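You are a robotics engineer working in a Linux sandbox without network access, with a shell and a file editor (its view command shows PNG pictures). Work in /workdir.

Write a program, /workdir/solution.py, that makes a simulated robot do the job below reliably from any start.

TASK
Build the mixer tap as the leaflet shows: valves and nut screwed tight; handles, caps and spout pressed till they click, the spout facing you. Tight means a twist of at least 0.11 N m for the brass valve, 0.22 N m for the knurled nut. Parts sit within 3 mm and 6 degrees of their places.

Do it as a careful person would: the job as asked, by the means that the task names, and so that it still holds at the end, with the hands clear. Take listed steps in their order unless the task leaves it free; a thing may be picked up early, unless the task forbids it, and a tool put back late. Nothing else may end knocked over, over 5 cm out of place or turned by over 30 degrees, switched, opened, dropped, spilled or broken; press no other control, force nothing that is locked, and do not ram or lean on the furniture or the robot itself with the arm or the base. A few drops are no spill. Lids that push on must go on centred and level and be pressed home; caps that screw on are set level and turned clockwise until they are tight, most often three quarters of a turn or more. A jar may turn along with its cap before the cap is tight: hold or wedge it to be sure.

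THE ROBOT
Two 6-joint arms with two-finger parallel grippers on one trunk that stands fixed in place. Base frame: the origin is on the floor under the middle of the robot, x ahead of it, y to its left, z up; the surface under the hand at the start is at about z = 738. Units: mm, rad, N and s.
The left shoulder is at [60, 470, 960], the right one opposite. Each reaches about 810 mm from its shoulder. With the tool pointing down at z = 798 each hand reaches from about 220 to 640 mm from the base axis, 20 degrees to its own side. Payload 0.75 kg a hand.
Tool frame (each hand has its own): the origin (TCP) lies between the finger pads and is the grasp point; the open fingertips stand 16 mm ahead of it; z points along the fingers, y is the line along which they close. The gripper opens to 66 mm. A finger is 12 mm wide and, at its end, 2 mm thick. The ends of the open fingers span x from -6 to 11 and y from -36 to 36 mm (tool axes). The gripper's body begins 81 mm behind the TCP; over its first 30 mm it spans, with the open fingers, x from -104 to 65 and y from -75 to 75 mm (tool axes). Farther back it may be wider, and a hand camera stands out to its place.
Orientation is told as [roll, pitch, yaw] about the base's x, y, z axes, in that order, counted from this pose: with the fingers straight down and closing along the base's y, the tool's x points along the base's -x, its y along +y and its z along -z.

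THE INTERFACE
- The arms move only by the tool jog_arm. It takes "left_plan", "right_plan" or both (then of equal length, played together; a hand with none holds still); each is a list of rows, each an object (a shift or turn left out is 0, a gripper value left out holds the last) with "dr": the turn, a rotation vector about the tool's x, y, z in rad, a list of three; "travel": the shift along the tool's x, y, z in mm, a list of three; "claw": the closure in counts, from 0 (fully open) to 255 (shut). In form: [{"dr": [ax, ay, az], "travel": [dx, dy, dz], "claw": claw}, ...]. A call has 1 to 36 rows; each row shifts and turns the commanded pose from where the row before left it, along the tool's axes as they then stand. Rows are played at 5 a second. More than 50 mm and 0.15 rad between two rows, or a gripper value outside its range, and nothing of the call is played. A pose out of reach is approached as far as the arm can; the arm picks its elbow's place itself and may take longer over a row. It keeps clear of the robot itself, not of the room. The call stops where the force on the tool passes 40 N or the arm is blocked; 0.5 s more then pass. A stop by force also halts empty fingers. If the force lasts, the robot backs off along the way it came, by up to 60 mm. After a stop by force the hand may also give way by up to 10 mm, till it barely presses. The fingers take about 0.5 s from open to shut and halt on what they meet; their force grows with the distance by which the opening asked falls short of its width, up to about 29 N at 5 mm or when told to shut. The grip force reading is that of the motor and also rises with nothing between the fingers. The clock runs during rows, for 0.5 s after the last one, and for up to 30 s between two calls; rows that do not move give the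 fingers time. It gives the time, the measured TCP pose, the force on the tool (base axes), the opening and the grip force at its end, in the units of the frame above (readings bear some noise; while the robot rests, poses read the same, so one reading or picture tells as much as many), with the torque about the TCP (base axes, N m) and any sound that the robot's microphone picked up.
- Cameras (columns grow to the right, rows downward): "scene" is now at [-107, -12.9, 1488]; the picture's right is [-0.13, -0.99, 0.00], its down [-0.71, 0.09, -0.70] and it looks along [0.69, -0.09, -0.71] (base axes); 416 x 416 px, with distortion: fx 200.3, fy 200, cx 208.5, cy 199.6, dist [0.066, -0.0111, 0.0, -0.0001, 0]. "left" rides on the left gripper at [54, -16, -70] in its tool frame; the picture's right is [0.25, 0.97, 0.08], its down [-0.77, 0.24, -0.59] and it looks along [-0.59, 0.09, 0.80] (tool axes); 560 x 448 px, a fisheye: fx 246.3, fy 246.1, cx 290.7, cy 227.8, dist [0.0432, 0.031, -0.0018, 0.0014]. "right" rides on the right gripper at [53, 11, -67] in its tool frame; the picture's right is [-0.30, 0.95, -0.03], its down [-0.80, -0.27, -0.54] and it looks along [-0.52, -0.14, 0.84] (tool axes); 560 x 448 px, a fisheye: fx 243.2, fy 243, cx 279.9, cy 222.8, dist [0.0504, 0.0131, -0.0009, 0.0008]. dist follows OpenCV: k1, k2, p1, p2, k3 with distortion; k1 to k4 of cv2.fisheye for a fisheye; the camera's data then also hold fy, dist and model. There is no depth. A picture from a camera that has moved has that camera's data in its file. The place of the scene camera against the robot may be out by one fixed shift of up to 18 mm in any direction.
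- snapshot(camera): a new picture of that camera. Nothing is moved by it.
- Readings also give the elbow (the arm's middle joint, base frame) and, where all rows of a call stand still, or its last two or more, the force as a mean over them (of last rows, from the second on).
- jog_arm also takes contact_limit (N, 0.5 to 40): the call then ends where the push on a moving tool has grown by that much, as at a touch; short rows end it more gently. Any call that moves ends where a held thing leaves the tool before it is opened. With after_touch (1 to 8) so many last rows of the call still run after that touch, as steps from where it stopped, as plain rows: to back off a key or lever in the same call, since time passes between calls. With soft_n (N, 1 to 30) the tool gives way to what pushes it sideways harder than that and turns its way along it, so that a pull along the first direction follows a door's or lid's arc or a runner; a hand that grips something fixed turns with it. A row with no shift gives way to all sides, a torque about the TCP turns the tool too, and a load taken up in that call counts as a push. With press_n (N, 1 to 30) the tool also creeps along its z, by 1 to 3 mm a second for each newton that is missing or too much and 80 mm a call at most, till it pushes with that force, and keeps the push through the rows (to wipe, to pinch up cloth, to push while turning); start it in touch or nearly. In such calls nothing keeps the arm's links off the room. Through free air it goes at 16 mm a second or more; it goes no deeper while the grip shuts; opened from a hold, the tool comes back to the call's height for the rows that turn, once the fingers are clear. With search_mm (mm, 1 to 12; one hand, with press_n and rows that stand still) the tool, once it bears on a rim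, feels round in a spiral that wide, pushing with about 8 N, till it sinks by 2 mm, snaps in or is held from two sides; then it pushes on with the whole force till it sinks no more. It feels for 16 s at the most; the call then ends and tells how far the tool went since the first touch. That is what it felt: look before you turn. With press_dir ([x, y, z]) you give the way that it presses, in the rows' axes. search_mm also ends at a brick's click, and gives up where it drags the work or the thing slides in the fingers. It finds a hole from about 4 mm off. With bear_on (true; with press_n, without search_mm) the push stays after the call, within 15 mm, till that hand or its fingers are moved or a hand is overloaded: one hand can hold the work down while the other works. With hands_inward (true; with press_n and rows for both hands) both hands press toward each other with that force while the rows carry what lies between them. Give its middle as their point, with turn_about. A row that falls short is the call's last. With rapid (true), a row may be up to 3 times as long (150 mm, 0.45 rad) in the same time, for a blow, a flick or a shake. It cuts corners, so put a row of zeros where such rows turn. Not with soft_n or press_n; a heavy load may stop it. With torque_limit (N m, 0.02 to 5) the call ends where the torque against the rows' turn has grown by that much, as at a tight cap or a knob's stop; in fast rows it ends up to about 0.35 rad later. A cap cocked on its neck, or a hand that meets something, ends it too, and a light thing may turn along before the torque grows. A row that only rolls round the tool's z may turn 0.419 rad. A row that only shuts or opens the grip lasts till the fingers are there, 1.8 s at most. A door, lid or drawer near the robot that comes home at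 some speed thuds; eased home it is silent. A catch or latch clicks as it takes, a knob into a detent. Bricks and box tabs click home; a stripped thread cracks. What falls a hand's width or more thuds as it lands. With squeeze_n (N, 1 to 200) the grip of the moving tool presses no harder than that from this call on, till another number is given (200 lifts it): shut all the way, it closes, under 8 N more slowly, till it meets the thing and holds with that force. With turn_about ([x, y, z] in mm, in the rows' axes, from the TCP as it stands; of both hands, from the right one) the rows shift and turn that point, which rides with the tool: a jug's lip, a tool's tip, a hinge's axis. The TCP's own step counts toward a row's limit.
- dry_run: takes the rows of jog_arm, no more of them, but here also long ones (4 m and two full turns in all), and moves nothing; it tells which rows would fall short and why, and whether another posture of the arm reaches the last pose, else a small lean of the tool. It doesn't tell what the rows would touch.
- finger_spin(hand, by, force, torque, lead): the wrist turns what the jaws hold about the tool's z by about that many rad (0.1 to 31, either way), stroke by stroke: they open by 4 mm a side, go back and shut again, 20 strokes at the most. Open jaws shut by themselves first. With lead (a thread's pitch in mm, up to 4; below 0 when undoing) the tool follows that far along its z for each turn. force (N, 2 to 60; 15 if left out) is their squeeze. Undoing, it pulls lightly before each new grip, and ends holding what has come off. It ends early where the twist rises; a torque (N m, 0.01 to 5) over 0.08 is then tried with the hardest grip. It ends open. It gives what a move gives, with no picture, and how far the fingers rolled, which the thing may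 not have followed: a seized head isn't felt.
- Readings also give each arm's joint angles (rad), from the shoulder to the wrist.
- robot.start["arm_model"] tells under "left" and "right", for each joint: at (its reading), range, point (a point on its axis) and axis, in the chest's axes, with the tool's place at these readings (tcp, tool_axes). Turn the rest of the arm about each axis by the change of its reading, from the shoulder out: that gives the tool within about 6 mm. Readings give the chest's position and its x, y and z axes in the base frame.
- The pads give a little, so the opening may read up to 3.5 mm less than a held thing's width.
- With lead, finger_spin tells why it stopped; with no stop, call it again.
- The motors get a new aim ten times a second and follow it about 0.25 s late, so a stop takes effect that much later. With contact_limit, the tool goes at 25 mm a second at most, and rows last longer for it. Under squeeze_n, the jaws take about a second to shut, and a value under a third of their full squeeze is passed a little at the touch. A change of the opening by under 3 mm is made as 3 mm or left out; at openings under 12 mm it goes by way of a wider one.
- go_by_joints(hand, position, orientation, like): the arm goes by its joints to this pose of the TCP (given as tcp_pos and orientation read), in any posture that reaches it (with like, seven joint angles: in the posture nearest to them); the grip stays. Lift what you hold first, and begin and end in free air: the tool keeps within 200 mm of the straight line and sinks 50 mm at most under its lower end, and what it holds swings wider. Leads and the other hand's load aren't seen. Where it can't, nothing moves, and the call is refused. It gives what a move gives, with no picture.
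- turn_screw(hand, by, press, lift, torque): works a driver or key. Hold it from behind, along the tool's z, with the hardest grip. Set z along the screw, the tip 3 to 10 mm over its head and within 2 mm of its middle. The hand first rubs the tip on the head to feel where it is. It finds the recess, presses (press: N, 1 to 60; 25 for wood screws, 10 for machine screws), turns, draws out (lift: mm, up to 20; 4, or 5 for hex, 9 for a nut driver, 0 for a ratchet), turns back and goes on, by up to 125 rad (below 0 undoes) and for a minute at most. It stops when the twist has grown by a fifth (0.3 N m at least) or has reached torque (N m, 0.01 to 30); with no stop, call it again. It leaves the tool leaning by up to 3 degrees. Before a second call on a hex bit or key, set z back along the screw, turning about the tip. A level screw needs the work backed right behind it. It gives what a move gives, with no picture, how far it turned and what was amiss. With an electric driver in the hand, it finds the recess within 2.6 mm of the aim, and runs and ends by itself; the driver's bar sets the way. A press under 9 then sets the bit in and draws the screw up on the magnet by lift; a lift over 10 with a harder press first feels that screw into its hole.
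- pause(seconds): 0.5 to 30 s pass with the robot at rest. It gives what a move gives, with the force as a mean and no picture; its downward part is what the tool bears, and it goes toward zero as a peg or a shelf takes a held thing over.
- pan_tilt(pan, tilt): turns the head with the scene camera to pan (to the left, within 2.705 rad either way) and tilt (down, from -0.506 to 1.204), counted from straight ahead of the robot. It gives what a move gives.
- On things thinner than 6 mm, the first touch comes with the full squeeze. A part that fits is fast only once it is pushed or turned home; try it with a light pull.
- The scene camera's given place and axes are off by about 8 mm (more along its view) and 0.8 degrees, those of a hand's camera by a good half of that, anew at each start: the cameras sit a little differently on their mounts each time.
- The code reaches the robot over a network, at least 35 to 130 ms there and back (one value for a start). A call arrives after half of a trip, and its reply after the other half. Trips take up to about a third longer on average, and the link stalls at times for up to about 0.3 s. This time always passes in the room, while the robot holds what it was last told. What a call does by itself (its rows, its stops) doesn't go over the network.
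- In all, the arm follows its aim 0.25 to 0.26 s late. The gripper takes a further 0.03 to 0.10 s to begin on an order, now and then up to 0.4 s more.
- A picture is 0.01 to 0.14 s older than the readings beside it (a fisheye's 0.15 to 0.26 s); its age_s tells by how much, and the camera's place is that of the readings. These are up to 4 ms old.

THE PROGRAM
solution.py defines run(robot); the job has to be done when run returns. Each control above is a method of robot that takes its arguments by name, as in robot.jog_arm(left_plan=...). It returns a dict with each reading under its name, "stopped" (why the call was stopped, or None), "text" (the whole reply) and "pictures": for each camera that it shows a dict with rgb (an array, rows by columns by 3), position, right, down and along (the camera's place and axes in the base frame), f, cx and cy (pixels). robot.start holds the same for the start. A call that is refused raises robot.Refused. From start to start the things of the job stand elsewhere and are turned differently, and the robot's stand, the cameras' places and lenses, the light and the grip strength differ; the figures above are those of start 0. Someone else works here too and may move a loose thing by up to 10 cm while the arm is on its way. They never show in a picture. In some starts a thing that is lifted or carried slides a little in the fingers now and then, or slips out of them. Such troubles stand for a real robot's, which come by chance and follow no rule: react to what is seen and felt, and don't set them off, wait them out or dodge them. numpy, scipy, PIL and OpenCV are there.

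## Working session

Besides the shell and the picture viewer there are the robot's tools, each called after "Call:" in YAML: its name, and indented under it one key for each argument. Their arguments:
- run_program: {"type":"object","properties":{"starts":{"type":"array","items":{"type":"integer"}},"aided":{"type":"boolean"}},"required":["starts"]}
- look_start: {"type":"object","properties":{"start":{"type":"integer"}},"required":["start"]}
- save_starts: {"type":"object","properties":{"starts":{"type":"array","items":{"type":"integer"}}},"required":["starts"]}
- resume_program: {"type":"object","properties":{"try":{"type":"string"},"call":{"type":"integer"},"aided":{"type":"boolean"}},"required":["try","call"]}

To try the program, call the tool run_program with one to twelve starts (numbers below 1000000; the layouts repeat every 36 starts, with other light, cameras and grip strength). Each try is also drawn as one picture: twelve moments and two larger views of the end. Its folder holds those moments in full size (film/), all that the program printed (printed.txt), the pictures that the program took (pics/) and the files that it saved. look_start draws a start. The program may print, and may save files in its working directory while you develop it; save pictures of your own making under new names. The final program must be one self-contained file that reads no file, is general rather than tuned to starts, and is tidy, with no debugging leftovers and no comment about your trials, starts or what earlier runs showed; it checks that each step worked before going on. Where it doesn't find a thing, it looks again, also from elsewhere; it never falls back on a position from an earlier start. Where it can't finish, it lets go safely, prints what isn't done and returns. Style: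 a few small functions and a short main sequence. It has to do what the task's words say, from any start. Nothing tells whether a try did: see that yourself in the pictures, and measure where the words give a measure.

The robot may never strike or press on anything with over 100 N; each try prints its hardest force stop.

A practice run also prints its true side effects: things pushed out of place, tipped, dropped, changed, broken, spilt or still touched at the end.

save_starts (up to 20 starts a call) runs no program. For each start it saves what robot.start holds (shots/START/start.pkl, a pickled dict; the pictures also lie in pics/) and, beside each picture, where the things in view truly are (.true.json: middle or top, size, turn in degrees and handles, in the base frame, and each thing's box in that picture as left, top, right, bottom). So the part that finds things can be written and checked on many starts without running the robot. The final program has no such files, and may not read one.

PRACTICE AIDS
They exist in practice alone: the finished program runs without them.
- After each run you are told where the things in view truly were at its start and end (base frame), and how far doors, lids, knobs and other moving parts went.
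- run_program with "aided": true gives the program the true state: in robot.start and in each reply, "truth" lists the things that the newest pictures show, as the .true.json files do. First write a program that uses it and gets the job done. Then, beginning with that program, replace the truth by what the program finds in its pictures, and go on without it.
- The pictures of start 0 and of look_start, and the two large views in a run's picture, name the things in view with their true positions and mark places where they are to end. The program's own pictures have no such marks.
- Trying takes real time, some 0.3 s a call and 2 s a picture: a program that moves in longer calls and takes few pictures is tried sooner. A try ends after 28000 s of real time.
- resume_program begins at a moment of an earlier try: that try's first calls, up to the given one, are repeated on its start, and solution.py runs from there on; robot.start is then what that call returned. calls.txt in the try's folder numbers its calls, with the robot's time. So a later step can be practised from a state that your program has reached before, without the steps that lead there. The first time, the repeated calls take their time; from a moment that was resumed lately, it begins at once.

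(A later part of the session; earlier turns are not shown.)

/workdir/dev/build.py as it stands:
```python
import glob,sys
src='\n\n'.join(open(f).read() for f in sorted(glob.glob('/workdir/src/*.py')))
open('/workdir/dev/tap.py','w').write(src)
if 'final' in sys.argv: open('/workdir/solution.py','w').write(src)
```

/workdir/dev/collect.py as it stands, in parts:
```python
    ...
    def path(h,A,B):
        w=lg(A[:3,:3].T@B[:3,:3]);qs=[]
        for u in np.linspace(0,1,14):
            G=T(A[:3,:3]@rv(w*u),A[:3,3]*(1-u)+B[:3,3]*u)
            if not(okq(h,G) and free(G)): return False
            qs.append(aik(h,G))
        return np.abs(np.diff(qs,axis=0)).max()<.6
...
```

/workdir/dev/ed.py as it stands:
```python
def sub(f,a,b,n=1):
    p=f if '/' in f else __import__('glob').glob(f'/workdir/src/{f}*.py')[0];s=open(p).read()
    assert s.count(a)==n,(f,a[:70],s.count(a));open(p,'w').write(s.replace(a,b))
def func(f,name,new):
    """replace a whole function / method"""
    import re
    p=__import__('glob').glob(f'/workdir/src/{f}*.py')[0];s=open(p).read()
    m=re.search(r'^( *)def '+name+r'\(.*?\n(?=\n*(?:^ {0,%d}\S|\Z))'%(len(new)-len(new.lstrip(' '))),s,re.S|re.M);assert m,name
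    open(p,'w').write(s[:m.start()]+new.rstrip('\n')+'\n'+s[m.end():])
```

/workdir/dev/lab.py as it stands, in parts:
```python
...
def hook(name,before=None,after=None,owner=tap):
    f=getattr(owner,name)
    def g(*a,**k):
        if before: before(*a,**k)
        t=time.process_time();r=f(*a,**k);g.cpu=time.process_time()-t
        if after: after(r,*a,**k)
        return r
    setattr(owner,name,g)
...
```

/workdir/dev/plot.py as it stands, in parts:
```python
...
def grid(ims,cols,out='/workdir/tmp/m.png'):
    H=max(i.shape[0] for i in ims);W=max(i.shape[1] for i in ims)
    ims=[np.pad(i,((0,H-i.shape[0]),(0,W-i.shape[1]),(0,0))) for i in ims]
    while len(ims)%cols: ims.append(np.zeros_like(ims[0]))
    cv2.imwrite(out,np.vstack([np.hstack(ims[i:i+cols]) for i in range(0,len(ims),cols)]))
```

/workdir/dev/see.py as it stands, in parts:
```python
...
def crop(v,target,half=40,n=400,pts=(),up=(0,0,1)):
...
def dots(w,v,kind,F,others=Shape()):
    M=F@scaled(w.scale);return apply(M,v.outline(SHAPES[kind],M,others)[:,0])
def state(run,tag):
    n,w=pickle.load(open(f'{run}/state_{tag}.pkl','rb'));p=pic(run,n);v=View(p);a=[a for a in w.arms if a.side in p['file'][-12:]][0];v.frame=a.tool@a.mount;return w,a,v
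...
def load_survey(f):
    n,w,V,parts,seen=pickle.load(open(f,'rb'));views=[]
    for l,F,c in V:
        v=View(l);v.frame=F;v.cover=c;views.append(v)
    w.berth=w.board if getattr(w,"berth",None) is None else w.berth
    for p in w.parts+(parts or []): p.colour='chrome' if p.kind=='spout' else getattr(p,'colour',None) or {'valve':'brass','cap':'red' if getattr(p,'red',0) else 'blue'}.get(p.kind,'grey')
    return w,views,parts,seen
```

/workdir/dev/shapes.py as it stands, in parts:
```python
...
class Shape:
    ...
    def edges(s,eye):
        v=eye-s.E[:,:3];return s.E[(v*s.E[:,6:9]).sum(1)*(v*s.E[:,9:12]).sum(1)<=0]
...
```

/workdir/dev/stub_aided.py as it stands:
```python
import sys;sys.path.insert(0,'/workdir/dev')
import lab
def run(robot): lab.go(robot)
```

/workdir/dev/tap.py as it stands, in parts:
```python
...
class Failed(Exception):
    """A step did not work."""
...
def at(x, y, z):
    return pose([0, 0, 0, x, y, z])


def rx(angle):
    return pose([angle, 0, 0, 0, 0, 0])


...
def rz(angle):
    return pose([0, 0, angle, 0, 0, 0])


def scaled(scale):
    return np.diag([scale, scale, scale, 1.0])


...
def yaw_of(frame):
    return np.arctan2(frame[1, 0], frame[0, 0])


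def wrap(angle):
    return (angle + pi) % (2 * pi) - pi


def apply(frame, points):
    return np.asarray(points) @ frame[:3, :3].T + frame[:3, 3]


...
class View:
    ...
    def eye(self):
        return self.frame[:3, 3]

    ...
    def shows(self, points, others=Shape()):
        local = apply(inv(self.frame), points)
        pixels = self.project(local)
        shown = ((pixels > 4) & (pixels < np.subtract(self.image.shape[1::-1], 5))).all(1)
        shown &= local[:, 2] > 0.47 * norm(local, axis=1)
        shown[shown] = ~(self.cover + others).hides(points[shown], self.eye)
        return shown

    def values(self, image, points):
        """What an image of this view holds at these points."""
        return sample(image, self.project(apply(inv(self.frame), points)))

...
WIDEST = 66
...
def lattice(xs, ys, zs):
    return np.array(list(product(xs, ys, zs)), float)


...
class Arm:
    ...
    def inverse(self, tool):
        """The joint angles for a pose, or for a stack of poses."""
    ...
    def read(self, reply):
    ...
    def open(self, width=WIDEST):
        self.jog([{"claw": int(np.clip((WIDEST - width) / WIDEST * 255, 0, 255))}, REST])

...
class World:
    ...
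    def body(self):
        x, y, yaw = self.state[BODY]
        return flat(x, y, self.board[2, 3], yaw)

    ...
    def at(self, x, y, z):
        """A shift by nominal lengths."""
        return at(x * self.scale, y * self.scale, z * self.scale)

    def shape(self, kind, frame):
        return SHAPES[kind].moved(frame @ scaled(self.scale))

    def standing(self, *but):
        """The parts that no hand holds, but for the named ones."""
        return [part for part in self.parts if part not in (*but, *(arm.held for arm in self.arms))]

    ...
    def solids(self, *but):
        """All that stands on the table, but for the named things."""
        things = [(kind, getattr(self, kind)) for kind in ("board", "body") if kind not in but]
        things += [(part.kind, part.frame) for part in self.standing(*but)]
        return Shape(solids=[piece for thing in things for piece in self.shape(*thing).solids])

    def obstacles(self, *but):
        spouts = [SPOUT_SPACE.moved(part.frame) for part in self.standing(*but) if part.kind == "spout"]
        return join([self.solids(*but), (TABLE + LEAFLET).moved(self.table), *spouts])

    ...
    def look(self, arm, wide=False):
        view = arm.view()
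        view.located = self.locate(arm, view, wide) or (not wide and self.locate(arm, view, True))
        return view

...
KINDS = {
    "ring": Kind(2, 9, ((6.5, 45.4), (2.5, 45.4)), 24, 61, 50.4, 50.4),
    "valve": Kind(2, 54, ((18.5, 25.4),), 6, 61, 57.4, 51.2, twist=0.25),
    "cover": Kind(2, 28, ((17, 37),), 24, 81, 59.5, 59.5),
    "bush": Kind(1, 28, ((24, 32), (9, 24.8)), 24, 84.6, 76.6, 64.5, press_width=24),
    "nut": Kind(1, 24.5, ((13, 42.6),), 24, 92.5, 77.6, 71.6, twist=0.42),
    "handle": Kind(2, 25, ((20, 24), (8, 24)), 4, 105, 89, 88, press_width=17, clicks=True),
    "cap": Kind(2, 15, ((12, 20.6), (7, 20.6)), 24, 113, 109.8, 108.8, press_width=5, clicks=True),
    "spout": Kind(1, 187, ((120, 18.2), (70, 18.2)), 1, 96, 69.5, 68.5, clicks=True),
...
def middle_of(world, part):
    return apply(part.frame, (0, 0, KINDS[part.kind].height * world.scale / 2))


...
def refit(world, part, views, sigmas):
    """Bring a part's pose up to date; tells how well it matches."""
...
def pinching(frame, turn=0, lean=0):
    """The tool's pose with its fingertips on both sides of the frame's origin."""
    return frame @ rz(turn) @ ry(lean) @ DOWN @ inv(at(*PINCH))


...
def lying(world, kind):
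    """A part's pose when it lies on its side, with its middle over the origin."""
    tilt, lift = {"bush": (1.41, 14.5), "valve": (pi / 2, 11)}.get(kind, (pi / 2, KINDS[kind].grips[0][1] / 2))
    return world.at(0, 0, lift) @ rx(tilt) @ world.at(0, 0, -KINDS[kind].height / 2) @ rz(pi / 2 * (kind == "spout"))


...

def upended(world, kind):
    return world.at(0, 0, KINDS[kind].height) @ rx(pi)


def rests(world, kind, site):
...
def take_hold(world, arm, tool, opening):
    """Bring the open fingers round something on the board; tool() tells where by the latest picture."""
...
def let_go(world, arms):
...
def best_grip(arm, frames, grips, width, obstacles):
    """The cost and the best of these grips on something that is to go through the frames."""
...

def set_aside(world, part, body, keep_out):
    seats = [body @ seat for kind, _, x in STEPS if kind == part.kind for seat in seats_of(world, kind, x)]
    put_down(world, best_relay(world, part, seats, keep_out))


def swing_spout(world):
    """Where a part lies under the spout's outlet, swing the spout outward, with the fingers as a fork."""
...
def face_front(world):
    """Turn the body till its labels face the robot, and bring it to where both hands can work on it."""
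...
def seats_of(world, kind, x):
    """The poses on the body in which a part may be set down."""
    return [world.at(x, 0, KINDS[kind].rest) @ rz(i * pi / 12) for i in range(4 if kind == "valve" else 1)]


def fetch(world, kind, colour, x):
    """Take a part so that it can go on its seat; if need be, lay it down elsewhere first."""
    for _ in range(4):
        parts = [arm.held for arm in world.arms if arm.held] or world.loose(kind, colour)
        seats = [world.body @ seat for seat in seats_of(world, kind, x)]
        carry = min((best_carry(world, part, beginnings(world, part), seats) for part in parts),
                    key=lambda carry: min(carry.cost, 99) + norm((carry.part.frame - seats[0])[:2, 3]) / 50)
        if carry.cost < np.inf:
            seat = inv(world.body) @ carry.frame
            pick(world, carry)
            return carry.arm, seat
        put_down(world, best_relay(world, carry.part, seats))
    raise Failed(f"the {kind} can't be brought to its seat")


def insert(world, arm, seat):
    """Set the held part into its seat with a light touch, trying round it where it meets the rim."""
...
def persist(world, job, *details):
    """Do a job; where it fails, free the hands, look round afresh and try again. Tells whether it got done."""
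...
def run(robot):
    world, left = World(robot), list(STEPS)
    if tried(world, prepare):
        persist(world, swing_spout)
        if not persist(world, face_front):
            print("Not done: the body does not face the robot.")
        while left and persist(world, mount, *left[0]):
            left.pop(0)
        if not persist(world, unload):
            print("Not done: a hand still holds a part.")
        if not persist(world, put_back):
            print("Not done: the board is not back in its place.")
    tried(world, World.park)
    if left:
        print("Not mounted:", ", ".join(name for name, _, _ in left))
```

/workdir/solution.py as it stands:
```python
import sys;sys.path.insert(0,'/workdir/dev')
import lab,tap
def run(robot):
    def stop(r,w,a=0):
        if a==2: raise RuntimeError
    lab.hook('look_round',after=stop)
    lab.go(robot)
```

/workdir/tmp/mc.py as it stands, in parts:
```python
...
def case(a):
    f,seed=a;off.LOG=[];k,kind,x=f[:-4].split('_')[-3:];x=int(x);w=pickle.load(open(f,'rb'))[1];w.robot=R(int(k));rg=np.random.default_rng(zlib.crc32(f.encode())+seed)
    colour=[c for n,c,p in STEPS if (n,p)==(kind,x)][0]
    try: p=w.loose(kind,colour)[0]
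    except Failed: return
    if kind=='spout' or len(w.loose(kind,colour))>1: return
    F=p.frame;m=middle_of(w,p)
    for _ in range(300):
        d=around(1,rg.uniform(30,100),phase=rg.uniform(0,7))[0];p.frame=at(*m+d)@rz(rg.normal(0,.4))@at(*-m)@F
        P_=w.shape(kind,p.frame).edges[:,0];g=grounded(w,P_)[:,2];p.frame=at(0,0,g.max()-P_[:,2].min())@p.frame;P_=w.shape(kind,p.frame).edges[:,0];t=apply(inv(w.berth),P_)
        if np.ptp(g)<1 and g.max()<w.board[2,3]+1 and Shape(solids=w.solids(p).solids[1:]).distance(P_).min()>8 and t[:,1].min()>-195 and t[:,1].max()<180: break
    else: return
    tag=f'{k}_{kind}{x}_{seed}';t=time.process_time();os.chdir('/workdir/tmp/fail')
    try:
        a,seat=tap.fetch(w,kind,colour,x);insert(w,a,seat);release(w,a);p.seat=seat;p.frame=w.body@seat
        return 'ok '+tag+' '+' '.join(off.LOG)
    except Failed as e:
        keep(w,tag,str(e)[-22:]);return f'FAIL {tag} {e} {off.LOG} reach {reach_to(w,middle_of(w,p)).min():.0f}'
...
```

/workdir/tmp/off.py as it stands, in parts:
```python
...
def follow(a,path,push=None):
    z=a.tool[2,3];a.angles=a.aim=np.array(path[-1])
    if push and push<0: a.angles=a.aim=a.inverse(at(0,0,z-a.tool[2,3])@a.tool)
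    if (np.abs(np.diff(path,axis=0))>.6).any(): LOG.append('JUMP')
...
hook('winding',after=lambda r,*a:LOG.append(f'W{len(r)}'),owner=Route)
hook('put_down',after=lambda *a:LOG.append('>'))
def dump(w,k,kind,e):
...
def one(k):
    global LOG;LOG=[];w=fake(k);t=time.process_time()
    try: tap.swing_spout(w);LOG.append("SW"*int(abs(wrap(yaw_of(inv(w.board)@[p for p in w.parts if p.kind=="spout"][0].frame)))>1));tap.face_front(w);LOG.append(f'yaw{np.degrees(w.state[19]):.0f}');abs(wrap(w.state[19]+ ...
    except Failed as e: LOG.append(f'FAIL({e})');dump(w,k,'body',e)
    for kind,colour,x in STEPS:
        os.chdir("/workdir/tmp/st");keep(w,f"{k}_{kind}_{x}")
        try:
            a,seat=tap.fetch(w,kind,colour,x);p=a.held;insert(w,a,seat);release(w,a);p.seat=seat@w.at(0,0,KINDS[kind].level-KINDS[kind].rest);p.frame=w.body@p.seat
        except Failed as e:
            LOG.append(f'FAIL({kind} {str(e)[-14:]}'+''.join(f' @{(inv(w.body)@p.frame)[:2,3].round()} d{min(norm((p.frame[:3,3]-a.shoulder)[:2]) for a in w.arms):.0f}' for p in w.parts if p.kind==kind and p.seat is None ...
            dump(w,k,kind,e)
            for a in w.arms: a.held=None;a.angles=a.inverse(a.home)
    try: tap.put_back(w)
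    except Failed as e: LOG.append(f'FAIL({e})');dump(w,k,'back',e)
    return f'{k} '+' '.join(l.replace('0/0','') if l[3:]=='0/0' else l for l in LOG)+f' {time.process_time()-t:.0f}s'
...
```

View /workdir/tmp/m.png

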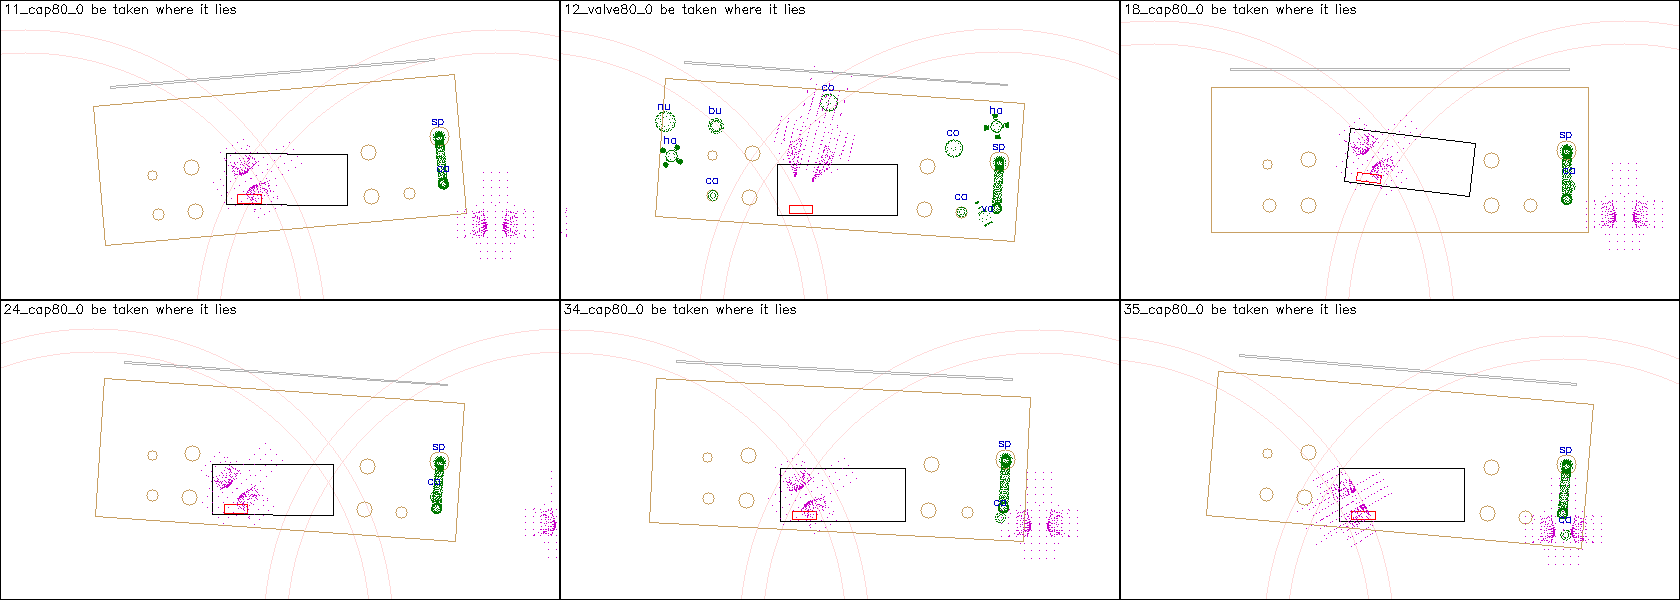

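```bash
cd /workdir && export OMP_NUM_THREADS=1 OPENBLAS_NUM_THREADS=1; cat > tmp/e.py <<'E'
import sys,re;sys.path.insert(0,'dev')
from ed import *
func('h','swing_spout','''def swing_spout(world, spout):
    """Swing the spout a quarter turn in its holder, with the fingers as a fork over its arch."""
    arm, foot, yaw = world.arms[1], at(*spout.frame[:3, 3]), yaw_of(inv(world.board) @ spout.frame)
    angles = np.linspace(0, pi / 2 * (yaw < pi / 4) - yaw, 20)
    turns = np.array([inv(spout.frame) @ foot @ rz(angle) @ inv(foot) @ spout.frame for angle in angles])
    grips = np.array([pinching(world.at(0, -48, 175), turn) for turn in (-pi / 2, pi / 2)])
    cost, grip = best_grip(arm, spout.frame @ turns, grips, WIDEST, world.obstacles(spout))
    if cost < np.inf:
        take_hold(world, arm, lambda: spout.frame @ grip, WIDEST)
        arm.open(26)
        arm.follow(arm.inverse(spout.frame @ turns @ grip), push=0)
        spout.frame = spout.frame @ turns[-1]
        let_go(world, [arm])
        if refit(world, spout, [world.look(arm)], (0.02, 0.02, 0.15, 3, 3, 0.5)) < 0.35:
            raise Failed("the spout did not swing")


def uncover(world, parts):
    """Swing the spout away if one of these parts lies under it."""
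    for spout, part in product(world.standing(*parts), set(parts) & set(world.standing())):
        if spout.kind == "spout" and spout.seat is None and spout.frame[2, 2] > 0.9:
            outlet = apply(spout.frame @ scaled(world.scale), (0, -96, 105))
            if norm((middle_of(world, part) - outlet)[:2]) < (60 if part.kind == "cap" else 75):
                swing_spout(world, spout)
                return
''')
sub('h','''def set_aside(world, part, body, keep_out):
''','''def set_aside(world, part, body, keep_out):
    uncover(world, [part])
''')
sub('i','''        seats = [world.body @ seat for seat in seats_of(world, kind, x)]
''','''        uncover(world, parts)
        seats = [world.body @ seat for seat in seats_of(world, kind, x)]
''')
sub('i','''        persist(world, swing_spout)
''','')
s=open('tmp/off.py').read();a=s.index('tap.swing_spout(w);');b=s.index('tap.face_front(w)');s=s[:a]+s[b:]
s=s.replace("hook('put_down'","hook('swing_spout',after=lambda *a:LOG.append('SW'));hook('put_down'");open('tmp/off.py','w').write(s)
sub('tmp/mc.py','''        P_=w.shape(kind,p.frame).edges[:,0];g=''','''        if seed>=10:
            c=m+(w.body[:3,3]-m)*rg.uniform()**2+np.r_[rg.normal(0,40,2),0];p.frame=at(*c)@rz(rg.uniform(0,7))@[np.eye(4),upended(w,kind),lying(w,kind)][2 if kind=='valve' else rg.integers(2 if kind=='ring' else 3)]
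        P_=w.shape(kind,p.frame).edges[:,0];g=''')
sub('tmp/mc.py','.min()>8 and','.min()>8*(seed<10) and')
sub('tmp/mc.py',"tag=f'{k}_{kind}{x}_{seed}';","tag=f'{k}_{kind}{x}_{seed}';off.LOG.append(f'z{p.frame[2,2]:.0f}');")
E
python tmp/e.py && python dev/build.py; cp tmp/mc.txt tmp/mc0.txt; python tmp/mc.py tmp/mc0.txt; timeout 3000 python tmp/mc.py 10 11 > tmp/mc.txt 2>&1; grep -c . tmp/mc.txt; grep -v '^ok' tmp/mc.txt | tr -d "'," | cut -c1-150
```

```text
ok 11_cap80_0 z1 SW caR0/0
ok 12_valve80_0 z0 SW vaR10/10 > vaR50/40
ok 18_cap80_0 z1 SW caR20/20
ok 24_cap80_0 z1 SW caR20/20
ok 34_cap80_0 z1 SW caR10/10
ok 35_cap80_0 z1 SW caR10/10
Still running in the background as job /tmp/bash_jobs.1000/b18a9e88053b (pid 8850).
```

```bash
cd /workdir; for i in $(seq 56); do [ -f /tmp/bash_jobs.1000/b18a9e88053b/rc ] && break; sleep 10; done; grep -c . tmp/mc.txt; grep -v '^ok' tmp/mc.txt | tr -d "'," | sed 's/the [a-z]* cant be//' | cut -c1-130
```

```text
288
FAIL 14_ring80_10  taken where it lies [z-1] reach 294
FAIL 14_valve80_10  taken where it lies [z0] reach 651
FAIL 15_cap80_10  taken where it lies [z-1] reach 472
FAIL 17_cap80_10  taken where it lies [z-1] reach 527
FAIL 17_ring80_10  taken where it lies [z-1] reach 451
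FAIL 18_cap80_10  taken where it lies [z-1] reach 311
FAIL 19_cap80_10  taken where it lies [z-1 SW] reach 267
FAIL 1_cap-80_10  taken where it lies [z-1] reach 384
FAIL 20_cap-80_10  taken where it lies [z-1] reach 340
FAIL 20_cap80_10  taken where it lies [z-1 SW] reach 329
FAIL 21_cap-80_10  taken where it lies [z-1] reach 333
FAIL 22_cap80_10  taken where it lies [z-1] reach 263
FAIL 24_ring80_10  taken where it lies [z-1] reach 472
FAIL 25_cap-80_10  taken where it lies [z-1] reach 396
FAIL 26_cap-80_10  taken where it lies [z-1] reach 445
FAIL 27_cap80_10  taken where it lies [z-1] reach 272
FAIL 28_cap80_10  taken where it lies [z-1] reach 370
FAIL 29_cap80_10  taken where it lies [z-1] reach 279
FAIL 2_cap-80_10  taken where it lies [z-1] reach 472
FAIL 2_ring80_10  taken where it lies [z-1] reach 304
FAIL 31_cap80_10  taken where it lies [z-1 SW] reach 293
FAIL 32_cap-80_10  taken where it lies [z-1] reach 526
FAIL 33_cap-80_10  taken where it lies [z-1] reach 428
FAIL 34_cap-80_10  taken where it lies [z-1] reach 437
FAIL 3_cap80_10  taken where it lies [z-1] reach 406
FAIL 3_ring80_10  taken where it lies [z-1] reach 458
FAIL 4_cap80_10  taken where it lies [z-1] reach 410
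FAIL 5_cap80_10  taken where it lies [z-1] reach 336
FAIL 5_handle80_10  taken where it lies [z-1] reach 708
FAIL 6_ring80_10  taken where it lies [z-1] reach 259
FAIL 7_cap80_10  taken where it lies [z-1 SW] reach 263
FAIL 8_cap80_10  taken where it lies [z-1] reach 496
FAIL 9_cap-80_10  taken where it lies [z-1] reach 520
FAIL 9_cap80_10  taken where it lies [z-1] reach 285
FAIL 9_ring80_10  taken where it lies [z-1] reach 313
```

```bash
cd /workdir && export OMP_NUM_THREADS=1 OPENBLAS_NUM_THREADS=1; cat > tmp/e.py <<'E'
import sys,re;sys.path.insert(0,'dev')
from ed import *
func('g2','upended','''def upended(world, kind):
    """A part's pose upside down. A ring counts as the same either side up."""
    return np.eye(4) if kind == "ring" else world.at(0, 0, KINDS[kind].height) @ rx(pi)
''')
sub('f','((12, 20.6), (7, 20.6))','((12, 20.6), (4, 20.6))')
E
python tmp/e.py && python dev/build.py; grep 'FAIL [12].*cap' tmp/mc.txt | head -8 > tmp/mc1.txt; python tmp/mc.py tmp/mc1.txt; cp dev/stub_aided.py solution.py
```

```text
ok 15_cap80_10 z-1 caL50/40 > caL50/40 W59
ok 17_cap80_10 z-1 caL40/50 > caL50/40
ok 18_cap80_10 z-1 caR40/50 > caR40/50
ok 19_cap80_10 z-1 SW caR50/40 > caR50/40
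ok 1_cap-80_10 z-1 caL40/50 > caR50/40
ok 20_cap-80_10 z-1 caL40/50 > caL50/40
ok 20_cap80_10 z-1 SW caR40/50 > caR40/50
ok 21_cap-80_10 z-1 caL50/40 > caL50/40
```

Call:
run_program:
  starts: [114,116,124,125,136,140]
  aided: true

```text
start 114: the program ran to its end; ended at 1547 s after 764 calls; force stops 0; side effects: none; picture: runs/038_start114/film.png
truly, at the start (base frame, mm): tap body middle [397.0, -80.0, 781.0], turned 107.0 degrees; trim ring middle [355.0, 91.0, 753.0], turned -89.0 degrees; valve cover middle [546.0, 95.0, 755.0], turned 25.0 degrees; trim ring middle [364.0, -265.0, 753.0], turned -89.0 degrees; valve cover middle [432.0, -310.0, 755.0], turned -133.0 degrees; nylon bush middle [357.0, 202.0, 755.0], turned -51.0 degrees; brass valve middle [413.0, 134.0, 752.0], turned 141.0 degrees; cross handle middle [516.0, 295.0, 744.0], turned 148.0 degrees; red cap middle [353.0, 166.0, 755.0], turned -89.0 degrees; brass valve middle [584.0, -386.0, 752.0], turned 2.0 degrees; cross handle middle [486.0, 146.0, 753.0], turned -117.0 degrees; blue cap middle [366.0, -339.0, 755.0], turned -89.0 degrees; knurled nut middle [570.0, -296.0, 753.0], turned -60.0 degrees; curved spout middle [428.0, -408.0, 829.0], turned -88.0 degrees; tap parts board middle [448.0, -85.0, 750.0], turned -89.0 degrees; tap leaflet middle [755.0, 48.0, 863.0], turned -95.0 degrees
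truly, at the end (base frame, mm): tap body middle [394.0, -86.0, 781.0], turned -90.0 degrees; trim ring middle [394.0, -10.0, 793.0], turned -100.0 degrees; valve cover middle [394.0, -11.0, 811.0], turned 5.0 degrees; trim ring middle [395.0, -160.0, 793.0], turned -77.0 degrees; valve cover middle [395.0, -160.0, 811.0], turned -131.0 degrees; cross handle middle [395.0, -160.0, 836.0], turned 2.0 degrees; red cap middle [394.0, -11.0, 850.0], turned -92.0 degrees; cross handle middle [394.0, -11.0, 836.0], turned -90.0 degrees; blue cap middle [395.0, -160.0, 850.0], turned -126.0 degrees; knurled nut middle [394.0, -86.0, 820.0], turned 117.0 degrees; curved spout middle [350.0, -87.0, 893.0], turned -88.0 degrees; blue tray middle [525.0, 704.0, 750.0], turned -84.0 degrees

start 116: the program ran to its end; ended at 3574 s after 1829 calls; force stops 1, the hardest at 40 N; side effects: tap pipe was dropped, not set down; picture: runs/038_start116/film.png
truly, at the start (base frame, mm): tap body middle [463.0, -92.0, 785.0], turned -87.0 degrees; trim ring middle [373.0, 75.0, 756.0], turned -91.0 degrees; valve cover middle [567.0, -94.0, 758.0], turned -30.0 degrees; trim ring middle [369.0, -290.0, 756.0], turned -91.0 degrees; valve cover middle [410.0, 234.0, 758.0], turned 41.0 degrees; nylon bush middle [354.0, 229.0, 758.0], turned 106.0 degrees; brass valve middle [584.0, -172.0, 755.0], turned -2.0 degrees; cross handle middle [426.0, -336.0, 756.0], turned 64.0 degrees; red cap middle [374.0, 152.0, 759.0], turned -91.0 degrees; brass valve middle [307.0, -445.0, 746.0], turned 76.0 degrees; cross handle middle [521.0, -331.0, 756.0], turned -126.0 degrees; blue cap middle [368.0, -367.0, 759.0], turned -91.0 degrees; knurled nut middle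 [490.0, 127.0, 756.0], turned -111.0 degrees; curved spout middle [429.0, -440.0, 834.0], turned -91.0 degrees; tap parts board middle [462.0, -109.0, 753.0], turned -91.0 degrees
truly, at the end (base frame, mm): tap body middle [459.0, -87.0, 785.0], turned -86.0 degrees; trim ring middle [454.0, -10.0, 797.0], turned -91.0 degrees; valve cover middle [455.0, -10.0, 815.0], turned -14.0 degrees; trim ring middle [464.0, -163.0, 797.0], turned -89.0 degrees; valve cover middle [465.0, -164.0, 815.0], turned 112.0 degrees; nylon bush middle [459.0, -87.0, 820.0], turned 168.0 degrees; cross handle middle [464.0, -163.0, 841.0], turned 93.0 degrees; red cap middle [454.0, -10.0, 856.0], turned -92.0 degrees; cross handle middle [454.0, -10.0, 841.0], turned -86.0 degrees; blue cap middle [464.0, -163.0, 856.0], turned -68.0 degrees; knurled nut middle [459.0, -87.0, 825.0], turned 37.0 degrees; curved spout middle [469.0, -108.0, 790.0], turned -108.0 degrees; blue tray middle [527.0, 670.0, 752.0], turned -95.0 degrees

start 124: the program ran to its end; ended at 3042 s after 1544 calls; force stops 0; side effects: none; picture: runs/038_start124/film.png
truly, at the start (base frame, mm): tap body middle [401.0, -129.0, 790.0], turned 180.0 degrees; trim ring middle [349.0, 47.0, 761.0], turned -96.0 degrees; valve cover middle [468.0, -20.0, 762.0], turned 19.0 degrees; trim ring middle [308.0, -320.0, 761.0], turned -96.0 degrees; valve cover middle [402.0, -260.0, 762.0], turned -173.0 degrees; nylon bush middle [543.0, 275.0, 751.0], turned -36.0 degrees; brass valve middle [549.0, -49.0, 759.0], turned 91.0 degrees; cross handle middle [485.0, 140.0, 761.0], turned -167.0 degrees; red cap middle [357.0, 125.0, 763.0], turned 94.0 degrees; brass valve middle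 [519.0, -411.0, 759.0], turned -16.0 degrees; cross handle middle [466.0, -447.0, 761.0], turned -131.0 degrees; blue cap middle [300.0, -398.0, 763.0], turned -96.0 degrees; knurled nut middle [443.0, 255.0, 749.0], turned 32.0 degrees; curved spout middle [354.0, -477.0, 840.0], turned -96.0 degrees; tap parts board middle [420.0, -147.0, 757.0], turned -96.0 degrees; tap leaflet middle [736.0, -170.0, 870.0], turned -101.0 degrees
truly, at the end (base frame, mm): tap body middle [408.0, -164.0, 790.0], turned -92.0 degrees; trim ring middle [410.0, -86.0, 803.0], turned -96.0 degrees; valve cover middle [410.0, -86.0, 821.0], turned 23.0 degrees; trim ring middle [406.0, -242.0, 803.0], turned -82.0 degrees; valve cover middle [406.0, -242.0, 821.0], turned -168.0 degrees; cross handle middle [405.0, -242.0, 847.0], turned 89.0 degrees; red cap middle [410.0, -86.0, 862.0], turned 80.0 degrees; cross handle middle [410.0, -86.0, 847.0], turned -94.0 degrees; blue cap middle [405.0, -242.0, 862.0], turned -111.0 degrees; knurled nut middle [408.0, -164.0, 831.0], turned 171.0 degrees; curved spout middle [360.0, -164.0, 907.0], turned -91.0 degrees; blue tray middle [549.0, 613.0, 758.0], turned -102.0 degrees

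start 125: the program ran to its end; ended at 1862 s after 944 calls; force stops 1, the hardest at 40 N; side effects: none; picture: runs/038_start125/film.png
truly, at the start (base frame, mm): tap body middle [530.0, 45.0, 800.0], turned 63.0 degrees; trim ring middle [393.0, 232.0, 772.0], turned -93.0 degrees; valve cover middle [331.0, 254.0, 769.0], turned -97.0 degrees; trim ring middle [372.0, -122.0, 772.0], turned -93.0 degrees; valve cover middle [401.0, -223.0, 773.0], turned -94.0 degrees; nylon bush middle [445.0, 275.0, 773.0], turned 168.0 degrees; brass valve middle [533.0, 210.0, 771.0], turned 137.0 degrees; cross handle middle [507.0, 474.0, 761.0], turned 54.0 degrees; red cap middle [398.0, 306.0, 774.0], turned 49.0 degrees; brass valve middle [528.0, -208.0, 771.0], turned 73.0 degrees; cross handle middle [367.0, 18.0, 772.0], turned 89.0 degrees; blue cap middle [367.0, -196.0, 774.0], turned -93.0 degrees; knurled nut middle [577.0, 299.0, 772.0], turned 123.0 degrees; curved spout middle [423.0, -270.0, 848.0], turned -93.0 degrees; tap parts board middle [471.0, 49.0, 769.0], turned -93.0 degrees
truly, at the end (base frame, mm): tap body middle [526.0, 36.0, 800.0], turned -89.0 degrees; valve cover middle [524.0, 110.0, 829.0], turned -86.0 degrees; valve cover middle [528.0, -40.0, 829.0], turned -44.0 degrees; cross handle middle [525.0, 110.0, 854.0], turned 3.0 degrees; red cap middle [525.0, 110.0, 869.0], turned 21.0 degrees; cross handle middle [528.0, -39.0, 854.0], turned 91.0 degrees; knurled nut middle [526.0, 36.0, 839.0], turned -100.0 degrees; curved spout middle [482.0, 35.0, 912.0], turned -89.0 degrees

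start 136: the program ran to its end; ended at 1964 s after 969 calls; force stops 1, the hardest at 45 N; side effects: none; picture: runs/038_start136/film.png
truly, at the start (base frame, mm): tap body middle [427.0, -180.0, 782.0], turned 30.0 degrees; trim ring middle [307.0, 39.0, 753.0], turned -89.0 degrees; valve cover middle [510.0, -7.0, 755.0], turned 110.0 degrees; trim ring middle [313.0, -321.0, 753.0], turned -89.0 degrees; valve cover middle [473.0, -283.0, 755.0], turned -37.0 degrees; nylon bush middle [465.0, 311.0, 743.0], turned 36.0 degrees; brass valve middle [351.0, 76.0, 752.0], turned -35.0 degrees; cross handle middle [458.0, 151.0, 753.0], turned 44.0 degrees; red cap middle [306.0, 115.0, 756.0], turned -71.0 degrees; brass valve middle [503.0, -478.0, 752.0], turned 27.0 degrees; cross handle middle [534.0, -390.0, 753.0], turned 80.0 degrees; blue cap middle [314.0, -396.0, 756.0], turned -89.0 degrees; knurled nut middle [396.0, 215.0, 753.0], turned 1.0 degrees; curved spout middle [376.0, -467.0, 830.0], turned -89.0 degrees; tap parts board middle [400.0, -140.0, 750.0], turned -89.0 degrees; tap leaflet middle [726.0, -239.0, 863.0], turned -93.0 degrees
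truly, at the end (base frame, mm): tap body middle [395.0, -129.0, 782.0], turned -90.0 degrees; trim ring middle [396.0, -53.0, 794.0], turned -75.0 degrees; valve cover middle [396.0, -53.0, 812.0], turned 87.0 degrees; trim ring middle [396.0, -204.0, 794.0], turned -91.0 degrees; valve cover middle [396.0, -204.0, 812.0], turned -30.0 degrees; cross handle middle [395.0, -53.0, 837.0], turned 1.0 degrees; red cap middle [395.0, -53.0, 852.0], turned -74.0 degrees; cross handle middle [395.0, -204.0, 837.0], turned 90.0 degrees; blue cap middle [395.0, -204.0, 852.0], turned -119.0 degrees; knurled nut middle [395.0, -129.0, 821.0], turned -54.0 degrees; curved spout middle [351.0, -129.0, 895.0], turned -90.0 degrees; blue tray middle [512.0, 642.0, 749.0], turned -133.0 degrees
/workdir/dev/lab.py:51: RuntimeWarning: invalid value encountered in arccos
  M=inv(w.body)@F;return f'{M[:3,3]/w.scale} y{np.degrees(yaw_of(M)):.0f} t{np.degrees(np.arccos(min(1,M[2,2]))):.1f}'

start 140: the program ran to its end; ended at 2178 s after 1098 calls; force stops 4, the hardest at 43 N; side effects: none; picture: runs/038_start140/film.png
truly, at the start (base frame, mm): tap body middle [579.0, -61.0, 801.0], turned 97.0 degrees; trim ring middle [418.0, 145.0, 771.0], turned -88.0 degrees; valve cover middle [550.0, 103.0, 772.0], turned -154.0 degrees; trim ring middle [435.0, -230.0, 771.0], turned -88.0 degrees; valve cover middle [616.0, -226.0, 772.0], turned 56.0 degrees; nylon bush middle [580.0, 173.0, 772.0], turned 61.0 degrees; brass valve middle [399.0, -72.0, 770.0], turned 85.0 degrees; cross handle middle [466.0, 270.0, 771.0], turned -176.0 degrees; red cap middle [415.0, 224.0, 773.0], turned -88.0 degrees; brass valve middle [383.0, -276.0, 770.0],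 turned -155.0 degrees; cross handle middle [405.0, -362.0, 771.0], turned 5.0 degrees; blue cap middle [438.0, -309.0, 773.0], turned -88.0 degrees; knurled nut middle [539.0, 325.0, 771.0], turned -57.0 degrees; curved spout middle [504.0, -380.0, 851.0], turned -88.0 degrees; tap parts board middle [520.0, -38.0, 768.0], turned -88.0 degrees
truly, at the end (base frame, mm): tap body middle [578.0, -67.0, 801.0], turned 97.0 degrees; trim ring middle [569.0, 11.0, 813.0], turned -107.0 degrees; valve cover middle [569.0, 11.0, 832.0], turned -180.0 degrees; trim ring middle [589.0, -145.0, 813.0], turned -83.0 degrees; valve cover middle [589.0, -146.0, 832.0], turned 59.0 degrees; cross handle middle [589.0, -146.0, 858.0], turned -171.0 degrees; red cap middle [568.0, 11.0, 874.0], turned -118.0 degrees; cross handle middle [568.0, 11.0, 858.0], turned 97.0 degrees; blue cap middle [589.0, -146.0, 874.0], turned -61.0 degrees; knurled nut middle [578.0, -67.0, 842.0], turned 99.0 degrees; curved spout middle [532.0, -71.0, 919.0], turned -85.0 degrees
```

```bash
cd /workdir; python dev/sum.py runs/037_*
```

```text
Traceback (most recent call last):
  File "/workdir/dev/sum.py", line 3, in <module>
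    L=open(run+'/out.txt').read().split('\n');print('#####',run.split('/')[-1],'grip',next((l.split()[3] for l in L if '   shut' in l),''));line='';last='';tw=0
      ~~~~^^^^^^^^^^^^^^^^
FileNotFoundError: [Errno 2] No such file or directory: 'runs/037_*/out.txt'
```

```bash
cd /workdir && python dev/sum.py runs/038_* | sed 's/(the readings.*//; s/the force on the tool passed its limit//'
```

```text
##### 038_start114 grip 33.2
   [70] found 13 spo0 bus72 rin67 rin63 han53 han57t10 cov55 nut56 cov52 val53t90 val57t90 cap90 cap94 cpu 26
 |[70]body relay L. slid turn138 turn26 |[169]ring R. lv2 |[192]ring R. lv2 |[216]valve L40/50. lv6 lv-0 tw0.42 |[313]valve R50/40. lv6 lv-1 tw0.32 |[389]cover L20/20. lv-0 |[415]cover R. lv-1 |[441]bush R20/20. lv14 pushF37 lv-1 |[486]nut R. lv5 lv-2 tw0.56 |[574]handle L20/20. pushT20 lv-1 y0t0 |[608]handle relay L20/20. R. pushT14 lv-1 y2t0 |[655]cap R20/20. pushT20 lv-1 |[682]cap R20/20. pushT14 lv2 |[705]spout R13/10. pushT9 lv-3 y2t0 slid
   [764] END t 1547.2 cpu 79.2
##### 038_start116 grip 32.7
   [70] found 13 spo0 bus71 han53 han54 rin69 rin45t6(BAD d13 t0) nut63 cov59 cov53 val53t90 val61t76 cap89 cap91 cpu 19
 |[70]body
   [70] !! Trouble: the ring can't be taken where it lies.
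   [130] found 13 spo0 cap89 cap86 rin69 nut64 bus62 cov60 val56t77 han52 han51 cov50 val50t90 rin63 cpu 11
 |[130]body relay R7/20??. slid |[187]ring L. lv2 |[214]ring R. lv2 |[240]valve R50/40... lv7 lv-0 tw0.36 |[334]valve R50/40. lv6 lv2 tw0.33 |[437]cover R. lv-1 |[463]cover L30/30. lv0 |[499]bush L20/20. lv13
   [541]    >> jog_arm stopped in row 3 (right hand):  at 40 N 
 pushF4 lv0 |[546]nut L20/20. lv5 lv-0 tw0.51 |[640]handle R. pushT16 lv1 y0t0 |[670]handle R. pushT18 lv1 y-1t0 |[699]cap L.. pushF22 lv1 pushT13 lv-0 |[759]cap R. pushT16 lv1 |[785]spout R. pushF17 lv-8 y8t1
   [822] !! Trouble: the spout is not home.
   [883] found 13 cpu 7
 |[883]spout R..... pushF6 lv-4 y1t1
   [948] !! Trouble: the spout is not home.
   [1009] found 13 cpu 7
 |[1009]spout R............
   [1137] !! Trouble: the spout does not go in.
   [1197] found 13 spo0(BAD d351 t3) cpu 7
 |[1197]spout R13/13............
   [1306] !! Trouble: the spout does not go in.
   [1366] found 13 spo0(BAD d351 t3) cpu 7
 |[1366]spout R18/18............
   [1482] !! Trouble: the spout does not go in.
   [1542] found 13 spo0(BAD d351 t3) cpu 7
 |[1542]spout R14/13............
   [1652] !! Trouble: the spout does not go in.
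   [1712] found 13 spo0(BAD d352 t3) cpu 7
 |[1712]spout R15/15. pushF16
   [1740] !! Trouble: the spout is not in its seat.
   [1801] found 12 cpu 95
 slid
   [1829] !! Not mounted: spout
   [1829] END t 3573.8 cpu 384.13
##### 038_start124 grip 31.2
   [70] found 13 spo0 han47 cov53 rin67 nut54 rin65 han52 cov53 val58t90 val59t90 cap86 cap96 bus37t79 cpu 33
 |[70]body relay L. slid turn90 relay R. turn90 relay R. turn90 turn58 |[209]ring R.... lv0 |[266]ring R. lv0 |[289]valve R40/50. lv6 lv-0 tw0.39 |[368]valve relay R. R40/50. lv7 lv0 tw0.28 |[475]cover R. lv-1 |[501]cover R. lv-1 |[528]bush relay L????. R41/40..
   [583]    >> jog_arm right hand out of reach, approached as far as the arm can: row 5 (row 5: joint 5 at its end (1 is at the shoulder); short by 4.0 m
 lv15 pushF38 lv-0 |[604]nut R. lv6 lv-1 tw0.5 |[701]handle R20/20. pushT28 lv1 y-2t0 |[737]handle R30/30. pushT25 lv-0 y1t0 |[772]cap R. pushT13 lv-0 |[801]cap R20/20. pushT22 lv2 |[831]spout R. pushF20 lv-1 y2t1
   [869] !! Trouble: the spout is not home.
   [929] found 13 cpu 7
 |[929]spout R. pushF21 lv-0 y0t1
   [963] !! Trouble: the spout is not home.
   [1023] found 13 cpu 7
 |[1023]spout R. pushF21 lv-0 y0t1
   [1056] !! Trouble: the spout is not home.
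   [1116] found 13 cpu 7
 |[1116]spout R. pushF19 lv-0 y-1t1
   [1148] !! Trouble: the spout is not home.
   [1208] found 13 cpu 6
 |[1208]spout R. pushF19 lv-0 y1t1
   [1240] !! Trouble: the spout is not home.
   [1300] found 13 cpu 7
 |[1300]spout R.... pushF20 lv-1 y0t1
   [1361] !! Trouble: the spout is not home.
   [1421] found 13 cpu 8
 |[1421]spout R. pushF20 lv-1 y1t1
   [1456] !! Trouble: the spout is not home.
   [1516] found 13 cpu 7
 slid
   [1544] !! Not mounted: spout
   [1544] END t 3041.8 cpu 304.28
##### 038_start125 grip 32.4
   [70] found 13 spo0 cov56t29 bus67 han57 cov60 han52 rin67 rin68 nut57 val53t90 val68t90 cap87 cap93 cpu 23
 |[70]body relay L13/20. relay L. slid turn-138 relay L. turn-138 turn-16 |[211]ring L. lv2 |[234]ring L. lv2 |[258]valve L40/50. lv8 lv-0 tw0.43 |[339]valve relay R wind wind. L40/50............ lv9 lv1 tw0.38 |[566]cover L. lv0 |[607]cover L20/20. lv-1 |[631]bush L. lv13
   [668]    >> jog_arm stopped in row 3 (left hand):  at 40 N 
 pushF5 lv1 |[673]nut L. lv5 lv-1 tw0.64 |[777]handle L. pushT13 lv0 y2t0 |[808]handle L. pushT22 lv-1 y0t0 |[837]cap L. pushT14 lv1 |[861]cap L. pushT13 lv-0 |[886]spout L37/40. pushT14 lv-0 y0t0 slid
   [944] END t 1862.0 cpu 109.49
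##### 038_start136 grip 31.7
   [70] found 13 spo0 han50 han57 nut60 rin69 cov58 bus51t180 cov56 rin67 val58t90 val52t90 cap88 cap91 cpu 25
 |[70]body slid turn-119 relay L50/49. slid |[171]ring L.. lv2 |[208]ring R. lv1 |[235]valve L40/50.. lv5 lv-1 tw0.38 |[324]valve R50/40. lv6 lv-1 tw0.33 |[411]cover L. lv1 |[446]cover R. lv-0 |[474]bush L43/40....
   [539] !! Trouble: the bush is not in its seat.
   [540]    >> jog_arm left hand out of reach, approached as far as the arm can: row 1 (row 1: the arm is stretched; short by 8.0 mm and 0.017 rad)
   [598] found 13 spo0 cap91 cap88 nut62 han57 han51 bus50 cpu 10
 |[598]bush R. lv11
   [639]    >> jog_arm stopped in row 3 (right hand):  at 45 N 
 pushF6 lv-2 |[644]nut L. lv6 lv-1 tw0.53 |[738]handle L. pushT19 lv1 y1t0 |[775]handle R. pushT10 lv0 y0t0 |[803]cap L. pushT18 lv1 |[836]cap R20/20. pushT20 lv3 |[866]spout R..... pushT8 lv-2 y0t0 slid
   [969] END t 1964.3 cpu 107.34
##### 038_start140 grip 32.9
   [70] found 13 spo0 han53 cov53 cov60 han53 bus68 rin66 rin68 nut65 val59t90 val64t90 cap86 cap95 cpu 24
 |[70]body slid |[96]ring R. lv1 |[123]ring R. lv0 |[147]valve R50/40. lv7 lv-1 tw0.36 |[229]valve R30/60
   [243]    >> jog_arm stopped in row 5 (right hand): the held thing left the tool
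   [243] !! Trouble: the arm met something.
   [303] found 13 spo0 cap91 cap88 bus68 nut61 cov59 han53 cov53 han52 val65t90 cpu 11
 |[303]valve relay R. R50/40......... lv6 lv-1 tw0.47 |[474]cover R. lv-0 |[500]cover R. lv-1 |[530]bush R30/30. lv14
   [568]    >> jog_arm stopped in row 3 (right hand):  at 40 N 
 pushF5 lv1 |[573]nut relay L20/20. R. lv6 lv-0 tw0.6 |[677]handle R. pushT17 lv0 y-1t0 |[720]handle R30/30. pushT23 lv-0 y-1t0 |[751]cap R.
   [781]    >> jog_arm stopped in row 3 (right hand):  at 40 N 
 pushF6 lv0 pushF10 lv1 |[799]cap R.
   [830]    >> jog_arm stopped in row 2 (right hand):  at 43 N 
 pushF5 lv1
   [851]    >> jog_arm stopped in row 3 (right hand):  at 42 N 
 pushF5 lv1 |[856]spout R............
   [988] !! Trouble: the spout does not go in.
   [1047] found 13 spo0 cpu 8
 |[1047]spout R. pushT18 lv-1 y-3t0 wind slid
   [1098] END t 2177.6 cpu 150.28
```

```bash
cd /workdir && export OMP_NUM_THREADS=1 OPENBLAS_NUM_THREADS=1; for k in runs/038_*; do cp $k/state_survey70.pkl tmp/sv/${k#*start}_70.pkl; done; grep -E 'survey|slid|locate' runs/038_start140/out.txt | cut -c1-220 | sed 's/  */ /g'; cat > tmp/a.py <<'E'
import sys;sys.path.insert(0,'/workdir/dev')
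from det import *
for f in sorted(glob.glob('/workdir/tmp/sv/*pkl')):
    w,V,parts,seen=load_survey(f);b=[t for t in seen if t['name']=='tap body'][-1]
    spots = lattice((-15, -5, 5, 15), (-6, 0, 6), [24.5]);out=[]
    for x,y in product((-80,80),(-42,42)):
        P=apply(w.body@scaled(w.scale),spots+(x,y,0));out.append(np.vstack([v.values(v.image,P)[v.shows(P,w.solids())] for v in V]).mean(0).round().astype(int))
    print(f[16:-7],round(np.degrees(wrap(w.state[19]))),b['yaw'],*out)
w,V,parts,seen=load_survey('/workdir/tmp/sv/140_70.pkl')
grid([crop(v,w.body[:3,3]+(0,0,24),150,400,[dots(w,v,'body',w.body)]) for v in (V[0],V[7],V[13])],3)
E
python tmp/a.py
```

```text
[70] survey 26 [67. 66. 72. 69. 53. 60. 74. 69. 65. 64. 64. 62. 65. 64. 66. 72. 64. 58. 60. 74. 67. 62. 64. 64. 65. 59.] [522.5 -46.6 756.2 -1.5 1. 581.7 -66.8 4.8]
[70] slide by [ -95.8 -142.9] to [ 426.7 -189.5]
[96] slid [ 490.9 -206.6] -83.57 [ 430.8 -183.5] -88.52 [([491.0, -199.0], 97.0, 0), ([432.0, -176.0], -88.0, 0)]
[303] survey 26 [68. 66. 68. 66. 69. 63. 69. 66. 66. 67. 65. 65. 64. 66. 58. 61. 53. 68. 49. 74. 72. 65. 69. 63. 60. 63.] [ 431.7 -183.2 757.2 -1.5 1. 491.6 -205. -1.5]
[1047] survey 26 [68. 67. 69. 68. 72. 65. 77. 69. 67. 69. 68. 66. 62. 68. 67. 62. 54. 61. 63. 76. 66. 62. 66. 69. 69. 63.] [ 438.9 -193.8 756.9 -1.5 1. 498.8 -214. -1.4]
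[1068] slide by [ 84.4 145.7] to [522.5 -46.6]
[1096] slid [581.4 -76.9] -83.41 [521.6 -53.8] -88.13 [([578.0, -67.0], 97.0, 0), ([520.0, -45.0], -87.0, 0)]
101 -100 -101.0 [99 67 64] [45 47 50] [ 60  72 107] [47 48 52]
108 -107 -107.0 [118  74  73] [47 52 52] [ 60  79 110] [48 52 52]
110 -141 -140.0 [106  73  78] [51 49 49] [ 65  81 104] [52 51 51]
114 107 107.0 [140  77  79] [54 54 52] [ 73  91 126] [56 56 56]
116 -88 -87.0 [118  76  70] [48 49 48] [ 60  73 102] [47 49 48]
124 180 180.0 [89 57 56] [31 34 35] [52 67 86] [27 30 31]
125 64 63.0 [132  79  80] [55 55 57] [ 87 100 132] [55 57 58]
136 29 30.0 [105  59  60] [44 39 39] [79 75 92] [47 43 43]
137 -100 -101.0 [143  93  96] [65 67 70] [ 82  99 135] [62 64 65]
140 -83 97.0 [51 51 52] [ 67  81 114] [46 46 47] [127  87  84]
45 110 110.0 [99 58 49] [41 42 41] [54 68 96] [43 45 44]
52 180 180.0 [104  61  59] [36 38 39] [67 72 98] [36 38 39]
59 -86 -86.0 [115  71  62] [50 50 45] [60 71 91] [48 48 43]
64 29 30.0 [84 61 56] [35 38 39] [59 73 98] [36 38 39]
68 -83 97.0 [55 55 51] [ 75  89 110] [54 54 50] [142  92  83]
74 -140 -140.0 [115  82  76] [44 44 41] [ 71  84 109] [43 44 41]
80 -88 -87.0 [152 106  98] [65 68 67] [ 80  95 133] [64 67 67]
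89 64 63.0 [118  73  74] [49 51 54] [ 79  92 132] [50 52 54]
92 -83 -83.0 [126  83  78] [51 53 50] [61 75 97] [48 50 47]
```

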